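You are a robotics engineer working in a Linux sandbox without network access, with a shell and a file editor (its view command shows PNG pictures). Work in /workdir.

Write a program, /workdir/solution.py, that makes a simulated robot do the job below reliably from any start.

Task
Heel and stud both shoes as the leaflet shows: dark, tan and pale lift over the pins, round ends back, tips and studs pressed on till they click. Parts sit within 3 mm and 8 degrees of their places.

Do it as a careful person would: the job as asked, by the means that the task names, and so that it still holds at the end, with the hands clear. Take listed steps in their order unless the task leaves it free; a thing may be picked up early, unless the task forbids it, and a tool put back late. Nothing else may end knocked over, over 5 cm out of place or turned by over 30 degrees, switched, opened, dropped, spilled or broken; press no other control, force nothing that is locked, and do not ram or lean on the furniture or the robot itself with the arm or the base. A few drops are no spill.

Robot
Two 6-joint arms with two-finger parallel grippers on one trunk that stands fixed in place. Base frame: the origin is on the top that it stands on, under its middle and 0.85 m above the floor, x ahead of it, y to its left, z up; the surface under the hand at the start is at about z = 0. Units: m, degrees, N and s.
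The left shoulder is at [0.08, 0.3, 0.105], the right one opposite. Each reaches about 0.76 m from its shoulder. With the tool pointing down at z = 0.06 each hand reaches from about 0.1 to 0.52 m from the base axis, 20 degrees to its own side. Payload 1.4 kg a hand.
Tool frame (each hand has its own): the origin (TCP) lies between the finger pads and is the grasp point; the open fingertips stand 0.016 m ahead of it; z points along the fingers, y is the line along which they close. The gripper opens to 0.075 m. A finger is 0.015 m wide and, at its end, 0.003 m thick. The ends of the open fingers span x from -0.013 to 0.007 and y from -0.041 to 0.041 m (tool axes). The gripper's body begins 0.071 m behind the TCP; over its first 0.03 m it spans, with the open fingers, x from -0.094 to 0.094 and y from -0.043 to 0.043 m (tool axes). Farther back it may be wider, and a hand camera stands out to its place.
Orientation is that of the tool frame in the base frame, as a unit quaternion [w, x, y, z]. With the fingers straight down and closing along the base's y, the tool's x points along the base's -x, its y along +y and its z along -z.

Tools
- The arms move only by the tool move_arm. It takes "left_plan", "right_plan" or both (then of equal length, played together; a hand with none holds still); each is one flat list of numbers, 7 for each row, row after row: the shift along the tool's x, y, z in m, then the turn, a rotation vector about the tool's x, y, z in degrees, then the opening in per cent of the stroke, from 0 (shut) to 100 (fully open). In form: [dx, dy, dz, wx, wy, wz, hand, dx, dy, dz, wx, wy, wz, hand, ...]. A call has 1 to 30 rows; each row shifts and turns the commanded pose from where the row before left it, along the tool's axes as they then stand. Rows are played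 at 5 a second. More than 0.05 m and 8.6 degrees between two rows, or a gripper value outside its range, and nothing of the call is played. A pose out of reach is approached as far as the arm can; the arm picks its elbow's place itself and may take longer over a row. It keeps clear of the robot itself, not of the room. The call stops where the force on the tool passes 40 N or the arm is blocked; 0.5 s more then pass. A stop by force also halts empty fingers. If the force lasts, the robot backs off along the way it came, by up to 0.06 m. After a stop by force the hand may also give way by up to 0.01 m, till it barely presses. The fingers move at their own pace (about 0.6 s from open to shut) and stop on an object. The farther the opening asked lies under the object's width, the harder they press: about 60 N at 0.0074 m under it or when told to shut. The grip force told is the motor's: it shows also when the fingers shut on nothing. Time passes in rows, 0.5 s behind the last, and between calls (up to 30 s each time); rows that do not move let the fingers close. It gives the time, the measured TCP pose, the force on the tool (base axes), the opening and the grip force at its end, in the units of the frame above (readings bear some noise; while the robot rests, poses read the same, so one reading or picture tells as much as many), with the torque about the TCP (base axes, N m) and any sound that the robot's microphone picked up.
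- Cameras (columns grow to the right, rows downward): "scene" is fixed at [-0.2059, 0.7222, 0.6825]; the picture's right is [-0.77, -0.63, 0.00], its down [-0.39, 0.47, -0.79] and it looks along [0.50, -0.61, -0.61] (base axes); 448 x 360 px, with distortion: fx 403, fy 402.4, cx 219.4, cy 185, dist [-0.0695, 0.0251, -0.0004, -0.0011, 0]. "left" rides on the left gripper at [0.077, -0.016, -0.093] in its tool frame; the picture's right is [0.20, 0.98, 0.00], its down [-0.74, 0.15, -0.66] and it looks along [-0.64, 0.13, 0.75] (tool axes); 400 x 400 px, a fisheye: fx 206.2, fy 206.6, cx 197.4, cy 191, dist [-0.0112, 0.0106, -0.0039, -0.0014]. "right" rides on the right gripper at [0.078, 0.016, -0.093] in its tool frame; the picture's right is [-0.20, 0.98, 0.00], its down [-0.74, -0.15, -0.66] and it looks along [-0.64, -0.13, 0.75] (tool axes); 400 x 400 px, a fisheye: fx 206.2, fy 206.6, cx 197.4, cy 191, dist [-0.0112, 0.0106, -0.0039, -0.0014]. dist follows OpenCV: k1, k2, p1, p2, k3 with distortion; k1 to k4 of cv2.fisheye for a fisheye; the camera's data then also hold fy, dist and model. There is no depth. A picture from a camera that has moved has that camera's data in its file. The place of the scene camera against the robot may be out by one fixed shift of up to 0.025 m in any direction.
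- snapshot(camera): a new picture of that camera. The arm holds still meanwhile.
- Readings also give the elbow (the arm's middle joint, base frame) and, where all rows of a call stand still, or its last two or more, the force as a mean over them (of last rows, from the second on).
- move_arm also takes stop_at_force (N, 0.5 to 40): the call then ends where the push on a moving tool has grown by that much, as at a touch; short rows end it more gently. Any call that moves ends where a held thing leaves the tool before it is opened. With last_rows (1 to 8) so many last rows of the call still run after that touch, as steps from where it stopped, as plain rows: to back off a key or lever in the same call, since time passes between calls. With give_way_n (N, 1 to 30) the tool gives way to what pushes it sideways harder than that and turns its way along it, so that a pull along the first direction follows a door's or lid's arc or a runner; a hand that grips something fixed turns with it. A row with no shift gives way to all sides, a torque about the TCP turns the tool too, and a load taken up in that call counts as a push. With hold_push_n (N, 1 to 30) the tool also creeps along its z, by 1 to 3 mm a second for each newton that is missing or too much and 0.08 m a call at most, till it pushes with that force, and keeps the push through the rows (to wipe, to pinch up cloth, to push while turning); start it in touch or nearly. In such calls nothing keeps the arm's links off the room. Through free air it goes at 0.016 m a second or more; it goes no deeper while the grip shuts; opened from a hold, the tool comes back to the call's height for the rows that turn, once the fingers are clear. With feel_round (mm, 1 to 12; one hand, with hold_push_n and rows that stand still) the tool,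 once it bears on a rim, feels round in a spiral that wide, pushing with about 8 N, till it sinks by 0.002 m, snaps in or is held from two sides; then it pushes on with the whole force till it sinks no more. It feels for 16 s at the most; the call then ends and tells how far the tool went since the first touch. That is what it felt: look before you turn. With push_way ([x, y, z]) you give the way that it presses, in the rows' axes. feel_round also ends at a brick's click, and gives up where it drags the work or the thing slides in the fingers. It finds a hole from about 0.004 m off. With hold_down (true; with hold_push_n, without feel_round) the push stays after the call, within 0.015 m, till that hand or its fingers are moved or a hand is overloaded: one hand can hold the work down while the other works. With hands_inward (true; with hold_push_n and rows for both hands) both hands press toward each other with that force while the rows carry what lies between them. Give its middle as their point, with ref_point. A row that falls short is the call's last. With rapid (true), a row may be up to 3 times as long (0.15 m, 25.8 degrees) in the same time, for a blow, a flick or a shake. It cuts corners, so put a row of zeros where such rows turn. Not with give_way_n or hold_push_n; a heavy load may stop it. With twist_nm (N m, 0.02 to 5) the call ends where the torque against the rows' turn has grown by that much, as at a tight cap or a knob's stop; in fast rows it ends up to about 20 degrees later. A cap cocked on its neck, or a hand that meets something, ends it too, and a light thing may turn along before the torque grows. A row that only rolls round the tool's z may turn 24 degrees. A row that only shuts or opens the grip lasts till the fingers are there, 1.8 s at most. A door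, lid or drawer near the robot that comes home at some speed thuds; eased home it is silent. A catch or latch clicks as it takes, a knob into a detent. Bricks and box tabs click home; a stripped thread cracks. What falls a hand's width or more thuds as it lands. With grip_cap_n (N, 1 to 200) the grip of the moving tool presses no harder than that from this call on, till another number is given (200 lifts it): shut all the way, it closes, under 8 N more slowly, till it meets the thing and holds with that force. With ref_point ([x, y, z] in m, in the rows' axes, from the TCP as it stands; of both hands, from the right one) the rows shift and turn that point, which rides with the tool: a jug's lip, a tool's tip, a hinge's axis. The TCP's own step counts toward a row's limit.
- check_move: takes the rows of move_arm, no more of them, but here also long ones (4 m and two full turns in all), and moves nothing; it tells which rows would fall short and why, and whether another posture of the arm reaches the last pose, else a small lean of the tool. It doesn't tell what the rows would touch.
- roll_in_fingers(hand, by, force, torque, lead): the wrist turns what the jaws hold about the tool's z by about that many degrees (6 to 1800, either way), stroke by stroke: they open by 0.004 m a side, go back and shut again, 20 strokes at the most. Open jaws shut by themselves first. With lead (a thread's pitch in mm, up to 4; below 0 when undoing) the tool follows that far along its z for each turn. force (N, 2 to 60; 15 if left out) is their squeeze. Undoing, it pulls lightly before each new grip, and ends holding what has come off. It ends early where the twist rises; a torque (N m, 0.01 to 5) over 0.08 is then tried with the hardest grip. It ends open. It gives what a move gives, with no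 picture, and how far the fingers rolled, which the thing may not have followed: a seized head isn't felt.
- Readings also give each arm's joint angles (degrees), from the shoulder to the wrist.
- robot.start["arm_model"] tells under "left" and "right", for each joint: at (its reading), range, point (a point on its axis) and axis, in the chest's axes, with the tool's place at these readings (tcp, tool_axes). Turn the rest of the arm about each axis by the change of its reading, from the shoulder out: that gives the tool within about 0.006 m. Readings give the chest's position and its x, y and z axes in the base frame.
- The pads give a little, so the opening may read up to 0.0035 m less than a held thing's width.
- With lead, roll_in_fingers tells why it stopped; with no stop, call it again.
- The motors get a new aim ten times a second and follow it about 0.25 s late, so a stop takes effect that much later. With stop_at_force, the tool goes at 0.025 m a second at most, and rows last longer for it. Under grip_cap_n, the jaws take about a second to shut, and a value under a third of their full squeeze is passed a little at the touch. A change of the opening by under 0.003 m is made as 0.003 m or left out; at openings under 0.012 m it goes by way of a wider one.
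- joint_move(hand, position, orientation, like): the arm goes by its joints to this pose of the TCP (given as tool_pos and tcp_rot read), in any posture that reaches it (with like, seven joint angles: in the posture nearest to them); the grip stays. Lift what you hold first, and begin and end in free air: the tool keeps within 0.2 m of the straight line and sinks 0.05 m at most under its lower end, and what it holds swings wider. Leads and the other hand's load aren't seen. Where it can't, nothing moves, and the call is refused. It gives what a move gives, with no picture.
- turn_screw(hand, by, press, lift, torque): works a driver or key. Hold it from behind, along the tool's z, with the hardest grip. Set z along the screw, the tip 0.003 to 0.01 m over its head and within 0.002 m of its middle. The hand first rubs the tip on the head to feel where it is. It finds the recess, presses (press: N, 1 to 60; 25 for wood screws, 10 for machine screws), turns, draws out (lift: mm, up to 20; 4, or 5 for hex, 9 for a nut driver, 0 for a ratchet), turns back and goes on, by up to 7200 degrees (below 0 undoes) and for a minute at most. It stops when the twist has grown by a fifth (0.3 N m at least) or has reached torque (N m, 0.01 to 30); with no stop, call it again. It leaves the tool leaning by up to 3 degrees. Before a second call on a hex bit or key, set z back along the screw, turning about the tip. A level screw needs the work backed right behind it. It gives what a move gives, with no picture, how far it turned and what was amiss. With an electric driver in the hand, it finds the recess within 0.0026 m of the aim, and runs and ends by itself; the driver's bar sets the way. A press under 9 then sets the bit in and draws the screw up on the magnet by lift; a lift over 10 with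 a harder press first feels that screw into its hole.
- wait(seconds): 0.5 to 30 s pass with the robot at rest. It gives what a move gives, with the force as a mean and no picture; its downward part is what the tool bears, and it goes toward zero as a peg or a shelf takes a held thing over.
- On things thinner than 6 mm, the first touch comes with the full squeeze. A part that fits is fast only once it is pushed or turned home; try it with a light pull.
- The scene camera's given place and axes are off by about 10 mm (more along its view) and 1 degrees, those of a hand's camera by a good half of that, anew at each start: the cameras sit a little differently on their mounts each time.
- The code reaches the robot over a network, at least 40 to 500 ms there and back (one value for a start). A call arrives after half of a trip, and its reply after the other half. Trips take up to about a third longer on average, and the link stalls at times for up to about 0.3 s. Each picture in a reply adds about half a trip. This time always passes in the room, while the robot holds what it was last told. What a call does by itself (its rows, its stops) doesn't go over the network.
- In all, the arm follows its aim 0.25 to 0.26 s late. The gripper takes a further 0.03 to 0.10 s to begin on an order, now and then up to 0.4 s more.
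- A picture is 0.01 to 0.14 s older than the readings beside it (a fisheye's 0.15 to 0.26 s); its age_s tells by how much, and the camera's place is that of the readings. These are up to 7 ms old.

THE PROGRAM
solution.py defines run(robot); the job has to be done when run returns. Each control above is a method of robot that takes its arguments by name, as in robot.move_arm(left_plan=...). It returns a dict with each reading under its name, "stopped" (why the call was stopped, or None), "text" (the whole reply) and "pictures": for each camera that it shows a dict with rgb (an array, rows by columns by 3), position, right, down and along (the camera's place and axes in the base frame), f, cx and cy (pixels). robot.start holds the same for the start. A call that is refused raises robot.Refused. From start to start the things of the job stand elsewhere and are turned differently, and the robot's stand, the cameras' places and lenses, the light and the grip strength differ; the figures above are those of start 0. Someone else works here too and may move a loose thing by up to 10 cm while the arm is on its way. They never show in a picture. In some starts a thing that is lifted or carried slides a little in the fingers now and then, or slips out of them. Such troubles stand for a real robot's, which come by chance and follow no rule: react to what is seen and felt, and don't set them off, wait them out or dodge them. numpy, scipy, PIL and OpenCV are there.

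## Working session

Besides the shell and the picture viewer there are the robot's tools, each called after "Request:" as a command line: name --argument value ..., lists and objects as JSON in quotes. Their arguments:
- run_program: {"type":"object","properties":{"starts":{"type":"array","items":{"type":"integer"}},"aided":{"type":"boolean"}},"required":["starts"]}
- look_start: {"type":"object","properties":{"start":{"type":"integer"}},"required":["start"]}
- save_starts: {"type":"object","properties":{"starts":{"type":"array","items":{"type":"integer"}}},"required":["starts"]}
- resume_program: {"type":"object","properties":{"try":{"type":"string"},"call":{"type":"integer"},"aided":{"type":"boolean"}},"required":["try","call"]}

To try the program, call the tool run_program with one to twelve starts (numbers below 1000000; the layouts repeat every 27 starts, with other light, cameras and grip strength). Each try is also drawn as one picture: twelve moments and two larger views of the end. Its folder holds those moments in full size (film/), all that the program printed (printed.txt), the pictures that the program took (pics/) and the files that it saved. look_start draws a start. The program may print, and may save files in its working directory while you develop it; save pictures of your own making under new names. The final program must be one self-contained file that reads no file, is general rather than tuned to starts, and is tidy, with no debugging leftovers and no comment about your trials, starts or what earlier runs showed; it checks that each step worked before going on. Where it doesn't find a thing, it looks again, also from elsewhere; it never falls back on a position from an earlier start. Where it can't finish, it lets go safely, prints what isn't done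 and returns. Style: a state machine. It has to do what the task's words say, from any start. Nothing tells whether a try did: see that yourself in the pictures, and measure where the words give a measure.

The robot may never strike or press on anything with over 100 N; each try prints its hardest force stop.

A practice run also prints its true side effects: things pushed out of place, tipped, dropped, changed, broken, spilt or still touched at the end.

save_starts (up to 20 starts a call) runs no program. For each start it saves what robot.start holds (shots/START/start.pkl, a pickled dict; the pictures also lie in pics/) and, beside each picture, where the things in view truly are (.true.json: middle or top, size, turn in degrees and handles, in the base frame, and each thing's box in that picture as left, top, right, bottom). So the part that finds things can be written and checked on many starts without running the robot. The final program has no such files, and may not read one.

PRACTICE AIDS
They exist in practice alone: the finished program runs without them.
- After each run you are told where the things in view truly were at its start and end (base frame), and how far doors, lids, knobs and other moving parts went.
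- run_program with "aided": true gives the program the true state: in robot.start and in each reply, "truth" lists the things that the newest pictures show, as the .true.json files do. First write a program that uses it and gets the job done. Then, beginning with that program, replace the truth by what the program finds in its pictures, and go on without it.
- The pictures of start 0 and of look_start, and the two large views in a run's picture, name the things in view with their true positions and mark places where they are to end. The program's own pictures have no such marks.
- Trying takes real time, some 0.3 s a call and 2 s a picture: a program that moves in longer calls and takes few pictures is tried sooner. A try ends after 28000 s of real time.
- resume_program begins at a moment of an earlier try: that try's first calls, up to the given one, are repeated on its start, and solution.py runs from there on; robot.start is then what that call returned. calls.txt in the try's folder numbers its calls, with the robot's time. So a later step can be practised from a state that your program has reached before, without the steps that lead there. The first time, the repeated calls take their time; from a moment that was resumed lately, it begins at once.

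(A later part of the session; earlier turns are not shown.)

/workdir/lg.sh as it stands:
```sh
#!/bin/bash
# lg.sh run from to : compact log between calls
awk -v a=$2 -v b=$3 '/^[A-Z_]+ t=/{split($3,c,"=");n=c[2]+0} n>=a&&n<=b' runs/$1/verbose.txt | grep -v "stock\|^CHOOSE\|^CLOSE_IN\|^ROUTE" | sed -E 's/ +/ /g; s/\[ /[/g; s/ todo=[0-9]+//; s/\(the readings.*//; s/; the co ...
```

Request:
run_program --starts '[18,30,23,4,6,7,12,8,10,11,14,45]' --aided true

```text
start 18: the program ran to its end; ended at 1111 s after 917 calls; force stops 0; side effects: none; picture: runs/028_start18/film.png
truly, at the start (base frame, m): shoe jack middle [0.235, 0.058, 0.07], turned -90.0 degrees; dark heel lift middle [0.189, 0.35, 0.013], turned 32.0 degrees; tan heel lift middle [0.223, 0.25, 0.013], turned -80.0 degrees; pale heel lift middle [0.395, 0.363, 0.013], turned -90.0 degrees; dark heel lift middle [0.308, 0.282, 0.013], turned 0.0 degrees; tan heel lift middle [0.39, 0.288, 0.013], turned -177.0 degrees; pale heel lift middle [0.242, 0.469, 0.013], turned -100.0 degrees; rubber heel tip middle [0.134, 0.239, 0.005], turned 176.0 degrees; sole stud middle [0.161, -0.148, 0.008], turned 144.0 degrees; sole stud middle [0.151, -0.215, 0.008], turned -59.0 degrees; sole stud middle [0.354, -0.316, 0.008], turned 107.0 degrees; rubber heel tip middle [0.329, 0.466, 0.013], turned 179.0 degrees; sole stud middle [0.385, -0.367, 0.008], turned 37.0 degrees; sole stud middle [0.369, -0.233, 0.008], turned -173.0 degrees; sole stud middle [0.318, -0.156, 0.008], turned -133.0 degrees; sole stud middle [0.262, -0.158, 0.008], turned 21.0 degrees
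truly, at the end (base frame, m): shoe jack middle [0.235, 0.058, 0.07], turned -90.0 degrees; dark heel lift middle [0.146, -0.042, 0.11], turned -90.0 degrees; tan heel lift middle [0.148, -0.042, 0.12], turned -90.0 degrees; pale heel lift middle [0.149, 0.158, 0.13], turned -90.0 degrees; dark heel lift middle [0.146, 0.158, 0.11], turned -90.0 degrees; tan heel lift middle [0.147, 0.158, 0.12], turned -90.0 degrees; pale heel lift middle [0.148, -0.042, 0.13], turned -90.0 degrees; rubber heel tip middle [0.149, -0.042, 0.14], turned -89.0 degrees; sole stud middle [0.259, -0.021, 0.137], turned -30.0 degrees; sole stud middle [0.259, -0.063, 0.137], turned 119.0 degrees; sole stud middle [0.301, -0.06, 0.137], turned -18.0 degrees; sole stud middle [0.301, 0.176, 0.137], turned 175.0 degrees; rubber heel tip middle [0.149, 0.158, 0.14], turned -90.0 degrees; sole stud middle [0.259, 0.179, 0.137], turned 122.0 degrees; sole stud middle [0.301, 0.14, 0.137], turned -127.0 degrees; sole stud middle [0.259, 0.137, 0.137], turned -98.0 degrees
truly, parts that move: label printer print button slides from 0 (shut) to 2 (open) mm: -0 at the start, -0 to -0 on the way, -0 at the end; parcel scale tare button slides from 0 (shut) to 2 (open) mm: -0 at the start, -0 to -0 on the way, -0 at the end; label printer power switch turns from -7 (shut) to 7 (open) degrees: -7 at the start, -7 to -7 on the way, -7 at the end
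Both shoes are heeled and studded.
real 1913 robot 1111 cpu 128 {'back_off': 2, 'forget': 2, 'grasp': 31, 'turn': 13, 'fit': 16, 'tap': 6, 'lose': 1, 'recover': 3, 'change_over': 1}

start 30: the program ran to its end; ended at 1127 s after 685 calls; force stops 0; side effects: none; picture: runs/028_start30/film.png
truly, at the start (base frame, m): shoe jack middle [0.235, 0.058, 0.07], turned -90.0 degrees; dark heel lift middle [0.15, 0.358, 0.009], turned -165.0 degrees; tan heel lift middle [0.308, 0.369, 0.013], turned -92.0 degrees; pale heel lift middle [0.389, 0.383, 0.013], turned -64.0 degrees; dark heel lift middle [0.303, 0.274, 0.013], turned -92.0 degrees; tan heel lift middle [0.388, 0.271, 0.013], turned -92.0 degrees; pale heel lift middle [0.227, 0.258, 0.013], turned 103.0 degrees; rubber heel tip middle [0.165, 0.468, 0.009], turned -51.0 degrees; sole stud middle [0.221, -0.153, 0.008], turned -109.0 degrees; sole stud middle [0.157, -0.198, 0.008], turned 151.0 degrees; sole stud middle [0.26, -0.191, 0.016], turned -154.0 degrees; sole stud middle [0.22, -0.133, 0.008], turned 87.0 degrees; rubber heel tip middle [0.307, 0.466, 0.013], turned 60.0 degrees; sole stud middle [0.372, -0.153, 0.008], turned -114.0 degrees; sole stud middle [0.342, -0.328, 0.008], turned -68.0 degrees; sole stud middle [0.25, -0.353, 0.016], turned 111.0 degrees
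truly, at the end (base frame, m): shoe jack middle [0.235, 0.058, 0.07], turned -90.0 degrees; dark heel lift middle [0.147, -0.042, 0.11], turned -90.0 degrees; tan heel lift middle [0.147, -0.042, 0.12], turned -90.0 degrees; pale heel lift middle [0.149, 0.158, 0.13], turned -90.0 degrees; dark heel lift middle [0.147, 0.158, 0.11], turned -90.0 degrees; tan heel lift middle [0.147, 0.158, 0.12], turned -88.0 degrees; pale heel lift middle [0.148, -0.042, 0.13], turned -90.0 degrees; rubber heel tip middle [0.149, -0.042, 0.14], turned -89.0 degrees; sole stud middle [0.301, -0.06, 0.137], turned 36.0 degrees; sole stud middle [0.259, -0.063, 0.137], turned 170.0 degrees; sole stud middle [0.259, 0.179, 0.137], turned -118.0 degrees; sole stud middle [0.301, -0.024, 0.137], turned 80.0 degrees; rubber heel tip middle [0.149, 0.158, 0.14], turned -90.0 degrees; sole stud middle [0.301, 0.176, 0.137], turned -81.0 degrees; sole stud middle [0.259, 0.137, 0.137], turned 3.0 degrees; sole stud middle [0.259, -0.021, 0.137], turned -166.0 degrees
Both shoes are heeled and studded.
real 1771 robot 1126 cpu 102 {'search': 1, 'rethink': 3, 'forget': 1, 'grasp': 24, 'turn': 8, 'fit': 16, 'tap': 2, 'recover': 3, 'change_over': 1}

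start 23: the program ran to its end; ended at 911 s after 683 calls; force stops 0; side effects: none; picture: runs/028_start23/film.png
truly, at the start (base frame, m): shoe jack middle [0.235, 0.058, 0.07], turned -90.0 degrees; dark heel lift middle [0.192, 0.399, 0.013], turned -2.0 degrees; tan heel lift middle [0.311, 0.363, 0.013], turned -90.0 degrees; pale heel lift middle [0.395, 0.363, 0.013], turned -90.0 degrees; dark heel lift middle [0.309, 0.268, 0.013], turned -90.0 degrees; tan heel lift middle [0.394, 0.268, 0.013], turned -90.0 degrees; pale heel lift middle [0.228, 0.268, 0.013], turned -90.0 degrees; rubber heel tip middle [0.281, 0.433, 0.013], turned -12.0 degrees; sole stud middle [0.163, -0.202, 0.008], turned -36.0 degrees; sole stud middle [0.254, -0.266, 0.016], turned -26.0 degrees; sole stud middle [0.369, -0.396, 0.008], turned -48.0 degrees; rubber heel tip middle [0.357, 0.458, 0.013], turned -90.0 degrees; sole stud middle [0.228, -0.141, 0.008], turned 32.0 degrees; sole stud middle [0.159, -0.408, 0.008], turned 80.0 degrees; sole stud middle [0.362, -0.283, 0.008], turned -34.0 degrees; sole stud middle [0.357, -0.221, 0.008], turned 60.0 degrees
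truly, at the end (base frame, m): shoe jack middle [0.235, 0.058, 0.07], turned -90.0 degrees; dark heel lift middle [0.146, 0.158, 0.11], turned -90.0 degrees; tan heel lift middle [0.147, -0.042, 0.12], turned -90.0 degrees; pale heel lift middle [0.149, 0.158, 0.13], turned -89.0 degrees; dark heel lift middle [0.146, -0.042, 0.11], turned -90.0 degrees; tan heel lift middle [0.147, 0.158, 0.12], turned -89.0 degrees; pale heel lift middle [0.148, -0.042, 0.13], turned -90.0 degrees; rubber heel tip middle [0.149, 0.158, 0.14], turned -90.0 degrees; sole stud middle [0.259, -0.021, 0.137], turned 48.0 degrees; sole stud middle [0.259, 0.179, 0.137], turned 47.0 degrees; sole stud middle [0.259, -0.063, 0.137], turned 5.0 degrees; sole stud middle [0.259, 0.137, 0.137], turned 95.0 degrees; rubber heel tip middle [0.149, -0.042, 0.14], turned -89.0 degrees; sole stud middle [0.301, 0.14, 0.137], turned 38.0 degrees; sole stud middle [0.301, -0.024, 0.137], turned -106.0 degrees; sole stud middle [0.301, -0.06, 0.137], turned -162.0 degrees
truly, parts that move: label printer print button slides from 0 (shut) to 2 (open) mm: -0 at the start, -0 to -0 on the way, -0 at the end
Both shoes are heeled and studded.
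real 1598 robot 911 cpu 94 {'rethink': 3, 'grasp': 22, 'turn': 6, 'fit': 17, 'tap': 3, 'change_over': 1}

start 4: the program ran to its end; ended at 1818 s after 1051 calls; force stops 0; side effects: none; picture: runs/028_start4/film.png
truly, at the start (base frame, m): shoe jack middle [0.231, 0.053, 0.07], turned -91.0 degrees; dark heel lift middle [0.175, 0.343, 0.011], turned 165.0 degrees; tan heel lift middle [0.311, 0.363, 0.013], turned -90.0 degrees; pale heel lift middle [0.402, 0.34, 0.013], turned -5.0 degrees; dark heel lift middle [0.31, 0.268, 0.013], turned -90.0 degrees; tan heel lift middle [0.394, 0.268, 0.013], turned -90.0 degrees; pale heel lift middle [0.228, 0.268, 0.013], turned -90.0 degrees; rubber heel tip middle [0.19, 0.462, 0.013], turned 92.0 degrees; sole stud middle [0.152, -0.229, 0.008], turned 28.0 degrees; sole stud middle [0.183, -0.293, 0.016], turned 20.0 degrees; sole stud middle [0.358, -0.199, 0.008], turned -30.0 degrees; rubber heel tip middle [0.357, 0.458, 0.013], turned -90.0 degrees; sole stud middle [0.277, -0.152, 0.009], turned -177.0 degrees; sole stud middle [0.169, -0.157, 0.008], turned -168.0 degrees; sole stud middle [0.313, -0.252, 0.015], turned -12.0 degrees; sole stud middle [0.257, -0.303, 0.017], turned -94.0 degrees
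truly, at the end (base frame, m): shoe jack middle [0.231, 0.053, 0.07], turned -91.0 degrees; dark heel lift middle [0.141, -0.045, 0.11], turned -91.0 degrees; tan heel lift middle [0.141, -0.046, 0.12], turned -91.0 degrees; dark heel lift middle [0.145, 0.154, 0.11], turned -91.0 degrees; tan heel lift middle [0.146, 0.154, 0.12], turned -91.0 degrees; pale heel lift middle [0.142, -0.046, 0.13], turned -91.0 degrees; sole stud middle [0.257, 0.173, 0.137], turned 149.0 degrees; sole stud middle [0.299, 0.169, 0.137], turned 14.0 degrees; rubber heel tip middle [0.144, -0.046, 0.14], turned -90.0 degrees; sole stud middle [0.253, -0.069, 0.137], turned 111.0 degrees; sole stud middle [0.299, 0.133, 0.137], turned -102.0 degrees; sole stud middle [0.295, -0.067, 0.137], turned 9.0 degrees; sole stud middle [0.296, -0.031, 0.137], turned -159.0 degrees; stud board middle [0.255, -0.272, 0.009], turned -90.0 degrees; heel board middle [0.31, 0.363, 0.004], turned -90.0 degrees; eyelet press ram middle [0.32, -0.48, 0.109], slid to -0.0 (shut 0.0, open 0.022)
truly, parts that move: eyelet press ram slides from 0 (shut) to 22 (open) mm: -0 at the start, -0 to -0 on the way, -0 at the end
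Both shoes are heeled and studded.
real 3148 robot 1818 cpu 140 {'rethink': 1, 'back_off': 4, 'grasp': 28, 'turn': 12, 'fit': 28, 'tap': 5, 'recover': 1, 'change_over': 1}

start 6: the program ran to its end; ended at 1503 s after 1011 calls; force stops 1, the hardest at 40 N; side effects: none; picture: runs/028_start6/film.png
truly, at the start (base frame, m): shoe jack middle [0.279, 0.045, 0.07], turned -92.0 degrees; dark heel lift middle [0.239, 0.28, 0.013], turned -144.0 degrees; tan heel lift middle [0.36, 0.363, 0.013], turned -90.0 degrees; pale heel lift middle [0.445, 0.363, 0.013], turned -90.0 degrees; dark heel lift middle [0.359, 0.268, 0.013], turned -90.0 degrees; tan heel lift middle [0.444, 0.268, 0.013], turned -90.0 degrees; pale heel lift middle [0.235, 0.471, 0.013], turned 140.0 degrees; rubber heel tip middle [0.317, 0.458, 0.013], turned -90.0 degrees; sole stud middle [0.211, -0.235, 0.009], turned -91.0 degrees; sole stud middle [0.27, -0.247, 0.02], turned -90.0 degrees; sole stud middle [0.301, -0.278, 0.016], turned 89.0 degrees; sole stud middle [0.408, -0.373, 0.008], turned 126.0 degrees; rubber heel tip middle [0.415, 0.453, 0.013], turned 4.0 degrees; sole stud middle [0.315, -0.41, 0.008], turned 153.0 degrees; sole stud middle [0.396, -0.322, 0.008], turned 62.0 degrees; sole stud middle [0.357, -0.405, 0.008], turned 21.0 degrees
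truly, at the end (base frame, m): shoe jack middle [0.279, 0.045, 0.07], turned -92.0 degrees; dark heel lift middle [0.186, -0.051, 0.11], turned -92.0 degrees; tan heel lift middle [0.188, -0.051, 0.12], turned -92.0 degrees; pale heel lift middle [0.197, 0.148, 0.13], turned -92.0 degrees; dark heel lift middle [0.194, 0.149, 0.11], turned -92.0 degrees; tan heel lift middle [0.195, 0.148, 0.12], turned -91.0 degrees; pale heel lift middle [0.188, -0.051, 0.13], turned -92.0 degrees; rubber heel tip middle [0.189, -0.052, 0.14], turned -92.0 degrees; sole stud middle [0.342, -0.04, 0.137], turned 34.0 degrees; sole stud middle [0.348, 0.124, 0.137], turned -88.0 degrees; sole stud middle [0.251, 0.174, 0.021], turned 54.0 degrees; sole stud middle [0.3, -0.035, 0.137], turned 146.0 degrees; rubber heel tip middle [0.197, 0.148, 0.14], turned -92.0 degrees; sole stud middle [0.34, -0.076, 0.137], turned 120.0 degrees; sole stud middle [0.35, 0.16, 0.137], turned 127.0 degrees; sole stud middle [0.306, 0.123, 0.137], turned 148.0 degrees
truly, parts that move: eyelet press ram slides from 0 (shut) to 22 (open) mm: -0 at the start, -0 to -0 on the way, -0 at the end
Not done: stud on the right shoe
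real 2357 robot 1503 cpu 216 {'search': 54, 'rethink': 3, 'forget': 1, 'grasp': 28, 'turn': 12, 'fit': 17, 'tap': 4, 'change_over': 3}

start 7: the program ran to its end; ended at 1004 s after 745 calls; force stops 0; side effects: none; picture: runs/028_start7/film.png
truly, at the start (base frame, m): shoe jack middle [0.235, 0.058, 0.07], turned -90.0 degrees; dark heel lift middle [0.186, 0.453, 0.013], turned 168.0 degrees; tan heel lift middle [0.247, 0.362, 0.013], turned 123.0 degrees; pale heel lift middle [0.399, 0.348, 0.013], turned 123.0 degrees; dark heel lift middle [0.309, 0.268, 0.013], turned -90.0 degrees; tan heel lift middle [0.394, 0.268, 0.013], turned -90.0 degrees; pale heel lift middle [0.228, 0.268, 0.013], turned -90.0 degrees; rubber heel tip middle [0.267, 0.458, 0.013], turned -90.0 degrees; sole stud middle [0.176, -0.162, 0.008], turned 99.0 degrees; sole stud middle [0.252, -0.297, 0.016], turned 167.0 degrees; sole stud middle [0.254, -0.248, 0.016], turned -172.0 degrees; sole stud middle [0.144, -0.215, 0.008], turned 83.0 degrees; rubber heel tip middle [0.368, 0.462, 0.013], turned 70.0 degrees; sole stud middle [0.325, -0.149, 0.008], turned 168.0 degrees; sole stud middle [0.249, -0.349, 0.016], turned -137.0 degrees; sole stud middle [0.126, -0.155, 0.008], turned -67.0 degrees
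truly, at the end (base frame, m): shoe jack middle [0.235, 0.058, 0.07], turned -90.0 degrees; dark heel lift middle [0.146, -0.042, 0.11], turned -90.0 degrees; tan heel lift middle [0.147, -0.042, 0.12], turned -90.0 degrees; pale heel lift middle [0.148, -0.042, 0.13], turned -90.0 degrees; dark heel lift middle [0.146, 0.158, 0.11], turned -89.0 degrees; tan heel lift middle [0.147, 0.158, 0.12], turned -90.0 degrees; pale heel lift middle [0.148, 0.158, 0.13], turned -90.0 degrees; rubber heel tip middle [0.149, -0.042, 0.14], turned -90.0 degrees; sole stud middle [0.259, -0.021, 0.137], turned 148.0 degrees; sole stud middle [0.259, 0.137, 0.137], turned -110.0 degrees; sole stud middle [0.301, 0.14, 0.137], turned -105.0 degrees; sole stud middle [0.301, -0.06, 0.137], turned 116.0 degrees; rubber heel tip middle [0.149, 0.158, 0.14], turned -89.0 degrees; sole stud middle [0.259, -0.063, 0.137], turned 4.0 degrees; sole stud middle [0.259, 0.179, 0.137], turned -39.0 degrees; sole stud middle [0.301, -0.024, 0.137], turned -120.0 degrees
truly, parts that move: label printer print button slides from 0 (shut) to 2 (open) mm: -0 at the start, -0 to -0 on the way, -0 at the end
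Both shoes are heeled and studded.
real 1712 robot 1004 cpu 98 {'search': 2, 'rethink': 1, 'back_off': 1, 'grasp': 25, 'turn': 7, 'fit': 17, 'tap': 3, 'lose': 1, 'recover': 1, 'change_over': 1}

start 12: the program ran to its end; ended at 1241 s after 764 calls; force stops 0; side effects: none; picture: runs/028_start12/film.png
truly, at the start (base frame, m): shoe jack middle [0.235, 0.058, 0.07], turned -90.0 degrees; tan heel lift middle [0.317, 0.456, 0.013], turned 20.0 degrees; pale heel lift middle [0.396, 0.363, 0.013], turned -90.0 degrees; dark heel lift middle [0.315, 0.377, 0.013], turned 10.0 degrees; tan heel lift middle [0.389, 0.288, 0.013], turned 61.0 degrees; pale heel lift middle [0.263, 0.269, 0.013], turned -14.0 degrees; rubber heel tip middle [0.238, 0.449, 0.013], turned 178.0 degrees; sole stud middle [0.249, -0.199, 0.016], turned 25.0 degrees; sole stud middle [0.169, -0.191, 0.008], turned 177.0 degrees; sole stud middle [0.347, -0.36, 0.008], turned -143.0 degrees; rubber heel tip middle [0.231, 0.349, 0.013], turned -41.0 degrees; sole stud middle [0.29, -0.388, 0.008], turned 138.0 degrees; sole stud middle [0.227, -0.392, 0.008], turned -159.0 degrees; sole stud middle [0.187, -0.152, 0.008], turned -43.0 degrees; sole stud middle [0.271, -0.155, 0.008], turned 129.0 degrees; label printer print button middle [0.54, -0.305, 0.07], slid to -0.0 (shut 0.0, open 0.002)
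truly, at the end (base frame, m): shoe jack middle [0.235, 0.058, 0.07], turned -90.0 degrees; dark heel lift middle [0.146, -0.042, 0.11], turned -90.0 degrees; tan heel lift middle [0.148, 0.158, 0.12], turned -90.0 degrees; pale heel lift middle [0.148, 0.157, 0.13], turned -90.0 degrees; dark heel lift middle [0.146, 0.158, 0.11], turned -89.0 degrees; tan heel lift middle [0.147, -0.043, 0.12], turned -90.0 degrees; pale heel lift middle [0.148, -0.043, 0.13], turned -90.0 degrees; rubber heel tip middle [0.149, -0.042, 0.14], turned -89.0 degrees; sole stud middle [0.301, 0.176, 0.137], turned 72.0 degrees; sole stud middle [0.301, -0.024, 0.137], turned -126.0 degrees; sole stud middle [0.259, -0.021, 0.137], turned -44.0 degrees; sole stud middle [0.259, -0.063, 0.137], turned -102.0 degrees; rubber heel tip middle [0.149, 0.158, 0.14], turned -89.0 degrees; sole stud middle [0.301, -0.06, 0.137], turned -59.0 degrees; sole stud middle [0.259, 0.137, 0.137], turned -37.0 degrees; sole stud middle [0.301, 0.14, 0.137], turned -71.0 degrees
truly, parts that move: label printer print button slides from 0 (shut) to 2 (open) mm: -0 at the start, -0 to -0 on the way, -0 at the end
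Both shoes are heeled and studded.
real 1889 robot 1241 cpu 123 {'search': 19, 'rethink': 2, 'back_off': 6, 'grasp': 26, 'turn': 5, 'fit': 17, 'lose': 1, 'recover': 1, 'change_over': 2}

start 8: the program ran to its end; ended at 825 s after 670 calls; force stops 0; side effects: none; picture: runs/028_start8/film.png
truly, at the start (base frame, m): shoe jack middle [0.235, 0.058, 0.07], turned -90.0 degrees; dark heel lift middle [0.197, 0.349, 0.013], turned 73.0 degrees; tan heel lift middle [0.31, 0.363, 0.013], turned -90.0 degrees; pale heel lift middle [0.395, 0.363, 0.013], turned -90.0 degrees; dark heel lift middle [0.309, 0.268, 0.013], turned -90.0 degrees; tan heel lift middle [0.394, 0.268, 0.013], turned -90.0 degrees; pale heel lift middle [0.228, 0.268, 0.013], turned -90.0 degrees; rubber heel tip middle [0.197, 0.476, 0.013], turned 145.0 degrees; sole stud middle [0.257, -0.214, 0.016], turned 52.0 degrees; sole stud middle [0.253, -0.298, 0.017], turned -92.0 degrees; sole stud middle [0.318, -0.391, 0.008], turned -121.0 degrees; rubber heel tip middle [0.357, 0.458, 0.013], turned -90.0 degrees; sole stud middle [0.373, -0.398, 0.008], turned -19.0 degrees; sole stud middle [0.343, -0.193, 0.008], turned -113.0 degrees; label printer print button middle [0.54, -0.305, 0.07], slid to -0.0 (shut 0.0, open 0.002); shoe leaflet middle [0.55, 0.258, 0.133], turned -90.0 degrees
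truly, at the end (base frame, m): shoe jack middle [0.235, 0.058, 0.07], turned -90.0 degrees; dark heel lift middle [0.147, 0.158, 0.11], turned -90.0 degrees; tan heel lift middle [0.147, -0.042, 0.12], turned -90.0 degrees; pale heel lift middle [0.148, 0.158, 0.13], turned -90.0 degrees; dark heel lift middle [0.147, -0.042, 0.11], turned -89.0 degrees; tan heel lift middle [0.147, 0.158, 0.12], turned -90.0 degrees; pale heel lift middle [0.149, -0.042, 0.13], turned -90.0 degrees; rubber heel tip middle [0.149, -0.042, 0.14], turned -90.0 degrees; sole stud middle [0.301, 0.14, 0.137], turned 96.0 degrees; sole stud middle [0.348, -0.389, 0.007], turned -60.0 degrees; sole stud middle [0.144, -0.266, 0.008], turned 116.0 degrees; sole stud middle [0.301, 0.176, 0.137], turned -39.0 degrees; rubber heel tip middle [0.149, 0.158, 0.14], turned -92.0 degrees; sole stud middle [0.259, 0.137, 0.137], turned 52.0 degrees; sole stud middle [0.132, -0.236, 0.008], turned -165.0 degrees; sole stud middle [0.259, 0.179, 0.137], turned -64.0 degrees
truly, parts that move: label printer print button slides from 0 (shut) to 2 (open) mm: -0 at the start, -0 to -0 on the way, -0 at the end; label printer power switch turns from -7 (shut) to 7 (open) degrees: -7 at the start, -7 to -7 on the way, -7 at the end; eyelet press ram slides from 0 (shut) to 22 (open) mm: -0 at the start, -0 to -0 on the way, -0 at the end
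Not done: stud on the right shoe, stud on the right shoe, stud on the right shoe, stud on the right shoe
real 1506 robot 825 cpu 80 {'search': 1, 'forget': 1, 'grasp': 16, 'turn': 4, 'fit': 20, 'recover': 25, 'change_over': 1}

start 10: the program ran to its end; ended at 2136 s after 1152 calls; force stops 0; side effects: none; picture: runs/028_start10/film.png
truly, at the start (base frame, m): shoe jack middle [0.232, 0.044, 0.07], turned -89.0 degrees; dark heel lift middle [0.195, 0.372, 0.013], turned -58.0 degrees; tan heel lift middle [0.31, 0.363, 0.013], turned -90.0 degrees; pale heel lift middle [0.395, 0.363, 0.013], turned -90.0 degrees; dark heel lift middle [0.309, 0.268, 0.013], turned -90.0 degrees; tan heel lift middle [0.389, 0.29, 0.013], turned -176.0 degrees; pale heel lift middle [0.228, 0.268, 0.013], turned -90.0 degrees; rubber heel tip middle [0.193, 0.472, 0.013], turned 173.0 degrees; sole stud middle [0.172, -0.169, 0.008], turned -126.0 degrees; sole stud middle [0.265, -0.278, 0.016], turned -50.0 degrees; sole stud middle [0.328, -0.25, 0.016], turned 28.0 degrees; rubber heel tip middle [0.37, 0.473, 0.013], turned 55.0 degrees; sole stud middle [0.379, -0.387, 0.008], turned 31.0 degrees; sole stud middle [0.295, -0.138, 0.008], turned -95.0 degrees; sole stud middle [0.364, -0.175, 0.008], turned 102.0 degrees; sole stud middle [0.315, -0.409, 0.01], turned 180.0 degrees
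truly, at the end (base frame, m): shoe jack middle [0.231, 0.044, 0.07], turned -89.0 degrees; dark heel lift middle [0.145, -0.058, 0.11], turned -88.0 degrees; tan heel lift middle [0.141, 0.142, 0.12], turned -88.0 degrees; pale heel lift middle [0.147, -0.058, 0.13], turned -88.0 degrees; dark heel lift middle [0.14, 0.142, 0.11], turned -88.0 degrees; tan heel lift middle [0.146, -0.058, 0.12], turned -88.0 degrees; pale heel lift middle [0.143, 0.142, 0.13], turned -88.0 degrees; rubber heel tip middle [0.148, -0.058, 0.14], turned -89.0 degrees; sole stud middle [0.3, -0.073, 0.137], turned -2.0 degrees; sole stud middle [0.299, -0.037, 0.137], turned 145.0 degrees; sole stud middle [0.254, 0.123, 0.137], turned 23.0 degrees; sole stud middle [0.296, 0.127, 0.137], turned 72.0 degrees; rubber heel tip middle [0.144, 0.142, 0.14], turned -88.0 degrees; sole stud middle [0.253, 0.165, 0.137], turned 116.0 degrees; sole stud middle [0.257, -0.035, 0.137], turned -45.0 degrees; sole stud middle [0.295, 0.163, 0.137], turned 137.0 degrees
truly, parts that move: label printer print button slides from 0 (shut) to 2 (open) mm: -0 at the start, -0 to -0 on the way, -0 at the end; eyelet press ram slides from 0 (shut) to 22 (open) mm: -0 at the start, -0 to -0 on the way, -0 at the end
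Not done: stud on the right shoe
real 2985 robot 2136 cpu 233 {'search': 36, 'rethink': 1, 'back_off': 34, 'forget': 3, 'grasp': 22, 'turn': 7, 'fit': 19, 'tap': 2, 'recover': 7, 'change_over': 3}

start 11: the program ran to its end; ended at 1009 s after 642 calls; force stops 0; side effects: none; picture: runs/028_start11/film.png
truly, at the start (base frame, m): shoe jack middle [0.235, 0.058, 0.07], turned -90.0 degrees; dark heel lift middle [0.191, 0.349, 0.013], turned 23.0 degrees; tan heel lift middle [0.285, 0.349, 0.013], turned -68.0 degrees; pale heel lift middle [0.396, 0.363, 0.013], turned -90.0 degrees; dark heel lift middle [0.31, 0.268, 0.013], turned -90.0 degrees; tan heel lift middle [0.395, 0.268, 0.013], turned -90.0 degrees; pale heel lift middle [0.233, 0.255, 0.013], turned 15.0 degrees; rubber heel tip middle [0.267, 0.458, 0.013], turned -90.0 degrees; sole stud middle [0.165, -0.265, 0.009], turned 88.0 degrees; sole stud middle [0.243, -0.194, 0.015], turned 141.0 degrees; sole stud middle [0.262, -0.258, 0.016], turned 151.0 degrees; sole stud middle [0.358, -0.364, 0.008], turned -4.0 degrees; rubber heel tip middle [0.357, 0.458, 0.013], turned -90.0 degrees; sole stud middle [0.326, -0.32, 0.016], turned -7.0 degrees; sole stud middle [0.325, -0.15, 0.008], turned 3.0 degrees; sole stud middle [0.371, -0.318, 0.008], turned -123.0 degrees
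truly, at the end (base frame, m): shoe jack middle [0.235, 0.058, 0.07], turned -90.0 degrees; dark heel lift middle [0.147, -0.042, 0.11], turned -91.0 degrees; tan heel lift middle [0.147, -0.042, 0.12], turned -90.0 degrees; pale heel lift middle [0.149, -0.042, 0.13], turned -90.0 degrees; rubber heel tip middle [0.149, -0.042, 0.14], turned -90.0 degrees; sole stud middle [0.301, -0.06, 0.137], turned -162.0 degrees; sole stud middle [0.259, 0.137, 0.137], turned 79.0 degrees; sole stud middle [0.301, 0.176, 0.137], turned 62.0 degrees; sole stud middle [0.301, 0.14, 0.137], turned 34.0 degrees; sole stud middle [0.259, 0.179, 0.137], turned -50.0 degrees; heel board middle [0.31, 0.363, 0.004], turned -90.0 degrees; stud board middle [0.254, -0.272, 0.009], turned -90.0 degrees; eyelet press ram middle [0.32, -0.48, 0.109], slid to -0.0 (shut 0.0, open 0.022); eyelet press lever middle [0.295, -0.48, 0.299], turned to -0.0 degrees (shut 0.0, open 50.0); label printer print button middle [0.54, -0.305, 0.07], slid to -0.0 (shut 0.0, open 0.002); shoe leaflet middle [0.55, 0.258, 0.133], turned -90.0 degrees
truly, parts that move: eyelet press ram slides from 0 (shut) to 22 (open) mm: -0 at the start, -0 to -0 on the way, -0 at the end; eyelet press lever turns from 0 (shut) to 50 (open) degrees: -0 at the start, -0 to -0 on the way, -0 at the end; label printer print button slides from 0 (shut) to 2 (open) mm: -0 at the start, -0 to -0 on the way, -0 at the end
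Both shoes are heeled and studded.
real 1672 robot 1009 cpu 72 {'rethink': 1, 'back_off': 1, 'forget': 1, 'grasp': 22, 'turn': 6, 'fit': 16, 'tap': 2, 'change_over': 1}

start 14: the program ran to its end; ended at 1380 s after 827 calls; force stops 0; side effects: none; picture: runs/028_start14/film.png
truly, at the start (base frame, m): shoe jack middle [0.229, 0.043, 0.07], turned -89.0 degrees; dark heel lift middle [0.187, 0.406, 0.013], turned 125.0 degrees; tan heel lift middle [0.299, 0.347, 0.013], turned -68.0 degrees; dark heel lift middle [0.305, 0.264, 0.013], turned -91.0 degrees; tan heel lift middle [0.39, 0.262, 0.013], turned -91.0 degrees; pale heel lift middle [0.212, 0.246, 0.013], turned 38.0 degrees; rubber heel tip middle [0.267, 0.455, 0.012], turned -91.0 degrees; sole stud middle [0.259, -0.296, 0.016], turned 83.0 degrees; sole stud middle [0.152, -0.199, 0.008], turned 42.0 degrees; sole stud middle [0.351, -0.246, 0.009], turned 89.0 degrees; rubber heel tip middle [0.34, 0.439, 0.013], turned 101.0 degrees; sole stud middle [0.366, -0.146, 0.008], turned 17.0 degrees; sole stud middle [0.259, -0.405, 0.008], turned 126.0 degrees; sole stud middle [0.35, -0.377, 0.008], turned -116.0 degrees; sole stud middle [0.383, -0.337, 0.008], turned -130.0 degrees; label printer print button middle [0.54, -0.305, 0.07], slid to -0.0 (shut 0.0, open 0.002)
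truly, at the end (base frame, m): shoe jack middle [0.229, 0.043, 0.07], turned -89.0 degrees; dark heel lift middle [0.142, -0.059, 0.11], turned -89.0 degrees; tan heel lift middle [0.139, 0.141, 0.12], turned -89.0 degrees; pale heel lift middle [0.144, -0.059, 0.13], turned -88.0 degrees; dark heel lift middle [0.138, 0.141, 0.11], turned -89.0 degrees; tan heel lift middle [0.143, -0.059, 0.12], turned -88.0 degrees; pale heel lift middle [0.139, 0.141, 0.13], turned -89.0 degrees; rubber heel tip middle [0.145, -0.059, 0.14], turned -89.0 degrees; sole stud middle [0.255, -0.077, 0.137], turned 116.0 degrees; sole stud middle [0.293, 0.127, 0.137], turned 163.0 degrees; sole stud middle [0.297, -0.073, 0.137], turned -28.0 degrees; sole stud middle [0.254, -0.035, 0.137], turned 172.0 degrees; rubber heel tip middle [0.141, 0.141, 0.14], turned -88.0 degrees; sole stud middle [0.296, -0.037, 0.137], turned 37.0 degrees; sole stud middle [0.251, 0.123, 0.137], turned -102.0 degrees; sole stud middle [0.25, 0.165, 0.137], turned -30.0 degrees
truly, parts that move: label printer print button slides from 0 (shut) to 2 (open) mm: -0 at the start, -0 to -0 on the way, -0 at the end
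Both shoes are heeled and studded.
real 2202 robot 1380 cpu 112 {'search': 2, 'rethink': 3, 'back_off': 2, 'grasp': 28, 'turn': 10, 'fit': 19, 'tap': 3, 'recover': 3, 'change_over': 1}

start 45: the program ran to its end; ended at 914 s after 733 calls; force stops 0; side effects: none; picture: runs/028_start45/film.png
truly, at the start (base frame, m): shoe jack middle [0.235, 0.058, 0.07], turned -90.0 degrees; dark heel lift middle [0.189, 0.35, 0.013], turned 32.0 degrees; tan heel lift middle [0.223, 0.25, 0.013], turned -80.0 degrees; pale heel lift middle [0.395, 0.363, 0.013], turned -90.0 degrees; dark heel lift middle [0.308, 0.282, 0.013], turned 0.0 degrees; tan heel lift middle [0.39, 0.288, 0.013], turned -177.0 degrees; pale heel lift middle [0.242, 0.469, 0.013], turned -100.0 degrees; rubber heel tip middle [0.134, 0.239, 0.005], turned 176.0 degrees; sole stud middle [0.161, -0.148, 0.008], turned 144.0 degrees; sole stud middle [0.151, -0.215, 0.008], turned -59.0 degrees; sole stud middle [0.354, -0.316, 0.008], turned 107.0 degrees; rubber heel tip middle [0.329, 0.466, 0.013], turned 179.0 degrees; sole stud middle [0.385, -0.367, 0.008], turned 37.0 degrees; sole stud middle [0.369, -0.233, 0.008], turned -173.0 degrees; sole stud middle [0.318, -0.156, 0.008], turned -133.0 degrees; sole stud middle [0.262, -0.158, 0.008], turned 21.0 degrees
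truly, at the end (base frame, m): shoe jack middle [0.235, 0.058, 0.07], turned -90.0 degrees; dark heel lift middle [0.146, -0.042, 0.11], turned -90.0 degrees; tan heel lift middle [0.148, -0.042, 0.12], turned -90.0 degrees; pale heel lift middle [0.149, 0.158, 0.13], turned -90.0 degrees; dark heel lift middle [0.146, 0.157, 0.11], turned -90.0 degrees; tan heel lift middle [0.147, 0.158, 0.12], turned -89.0 degrees; pale heel lift middle [0.148, -0.042, 0.13], turned -90.0 degrees; rubber heel tip middle [0.149, -0.042, 0.14], turned -90.0 degrees; sole stud middle [0.259, -0.021, 0.137], turned -6.0 degrees; sole stud middle [0.259, -0.063, 0.137], turned -43.0 degrees; sole stud middle [0.301, -0.06, 0.137], turned -17.0 degrees; sole stud middle [0.301, 0.176, 0.137], turned 176.0 degrees; rubber heel tip middle [0.149, 0.158, 0.14], turned -90.0 degrees; sole stud middle [0.301, 0.14, 0.137], turned 117.0 degrees; sole stud middle [0.301, -0.024, 0.137], turned -130.0 degrees; sole stud middle [0.259, 0.179, 0.137], turned -95.0 degrees
Both shoes are heeled and studded.
real 1572 robot 914 cpu 98 {'search': 1, 'rethink': 1, 'forget': 1, 'grasp': 27, 'turn': 11, 'fit': 16, 'tap': 2, 'change_over': 1}
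```

```bash
cd /workdir; grep -h RAISE runs/028_*/verbose.txt | cut -c1-70 | sed 's/row [0-9]*//' | sort | uniq -c; ./lg.sh 028_start8 640 672 140 | grep -vE "locate|settle|ways|stock|measure" | awk '/plan/{if(p++>0)next} !/plan/{p=0} {print}' | head -32; grep -n -B14 -A6 "passed its limit" runs/028_start6/verbose.txt | cut -c1-150 | head -30
```

```text
      7    RAISE fell short
     35    RAISE no clear way
      2    RAISE stopped in  (left hand): the held thing left the tool; t
      3    RAISE stopped in  (right hand): the arm was blocked (hand on s
      1    RAISE stopped in  (right hand): the force on the tool passed i
      1    RAISE stopped in  (right hand): the held thing left the tool;
CARRY t=794 call=640
 RAISE no clear way
RECOVER t=794 call=640
CARRY t=796 call=642
 RAISE no clear way
RECOVER t=796 call=642
CARRY t=797 call=644
 RAISE no clear way
RECOVER t=797 call=644
CARRY t=799 call=646
 RAISE no clear way
RECOVER t=799 call=646
CARRY t=801 call=648
 RAISE no clear way
RECOVER t=801 call=648
CARRY t=803 call=650
 RAISE no clear way
RECOVER t=803 call=650
CARRY t=804 call=652
 RAISE no clear way
RECOVER t=804 call=652
CARRY t=806 call=654
 RAISE no clear way
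RECOVER t=806 call=654
CARRY t=808 call=656
 RAISE no clear way
RECOVER t=808 call=656
CARRY t=810 call=658
 RAISE no clear way
RECOVER t=810 call=658
TURN t=811 call=660
FINISH t=822 call=668
317-   press (27,) [ 0.4 -0.5  0.9  0.  -0.  -0.1] [-3.9, -8.0, 23.5]
318-VERIFY t=465 call=343 todo=8
319-   jack True 0.78/21/h3/s3.2 #345
320-   in_place True o35 #345 | err [ 0.1  0.4 -1.4] tilt 0/0
321-TAP t=465 call=345 todo=8
322-   jack True 0.76/19/h4/s0.9 #349
323-   STOPPED move_arm stopped in row 4 (right hand): the arm was blocked (hand on something outside); the commanded pose is now the measured one
324-   RAISE stopped in row 4 (right hand): the arm was blocked (hand on something outside); the commanded pose is now the measured one
325-   press (30,) [-1.6  1.6 -7.2 -0.5  1.   0.5] [0.8, 2.0, 24.4]
326-VERIFY t=479 call=354 todo=8
327-   jack True 0.83/24/h3/s1.4 #356
328-   in_place True o36 #356 | err [ 0.1  0.4 -1.4] tilt 0/0
329-TAP t=479 call=356 todo=8
330-   jack True 0.81/22/h3/s1.5 #361
331:   STOPPED move_arm stopped in row 4 (right hand): the force on the tool passed its limit at 40 N (the readings are from after the stop); the comm
332:   RAISE stopped in row 4 (right hand): the force on the tool passed its limit at 40 N (the readings are from after the stop); the commanded pose 
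333-   press (32,) [ 3.2  9.6 -2.8  1.9 -0.4  0.4] [1.8, 3.2, 29.6]
334-   HEARD thud call 366
335-VERIFY t=494 call=366 todo=8
336-   jack True 0.79/23/h4/s1.0 #368
337-   in_place False o10 #368 | err [-29.6 314.1 128.6] tilt 0/0
338-INSPECT t=494 call=368 todo=8
```

```bash
cd /workdir && ls && wc -l src/*
```

```text
__pycache__
build.sh
calls.py
dev
last.sh
lg.sh
mk.sh
mode.sh
pics
runs
seq.py
sheet.py
shots
solution.py
src
start0
summ.py
tmp
up.py
   102 src/a_geometry.py
   100 src/b_chain.py
   144 src/c_view.py
   160 src/d_shapes.py
   105 src/e_align.py
   111 src/f_belief.py
   208 src/g_find.py
   192 src/h_arm.py
   262 src/i_bench.py
   535 src/j_work.py
   415 src/k_job.py
  2334 total
```

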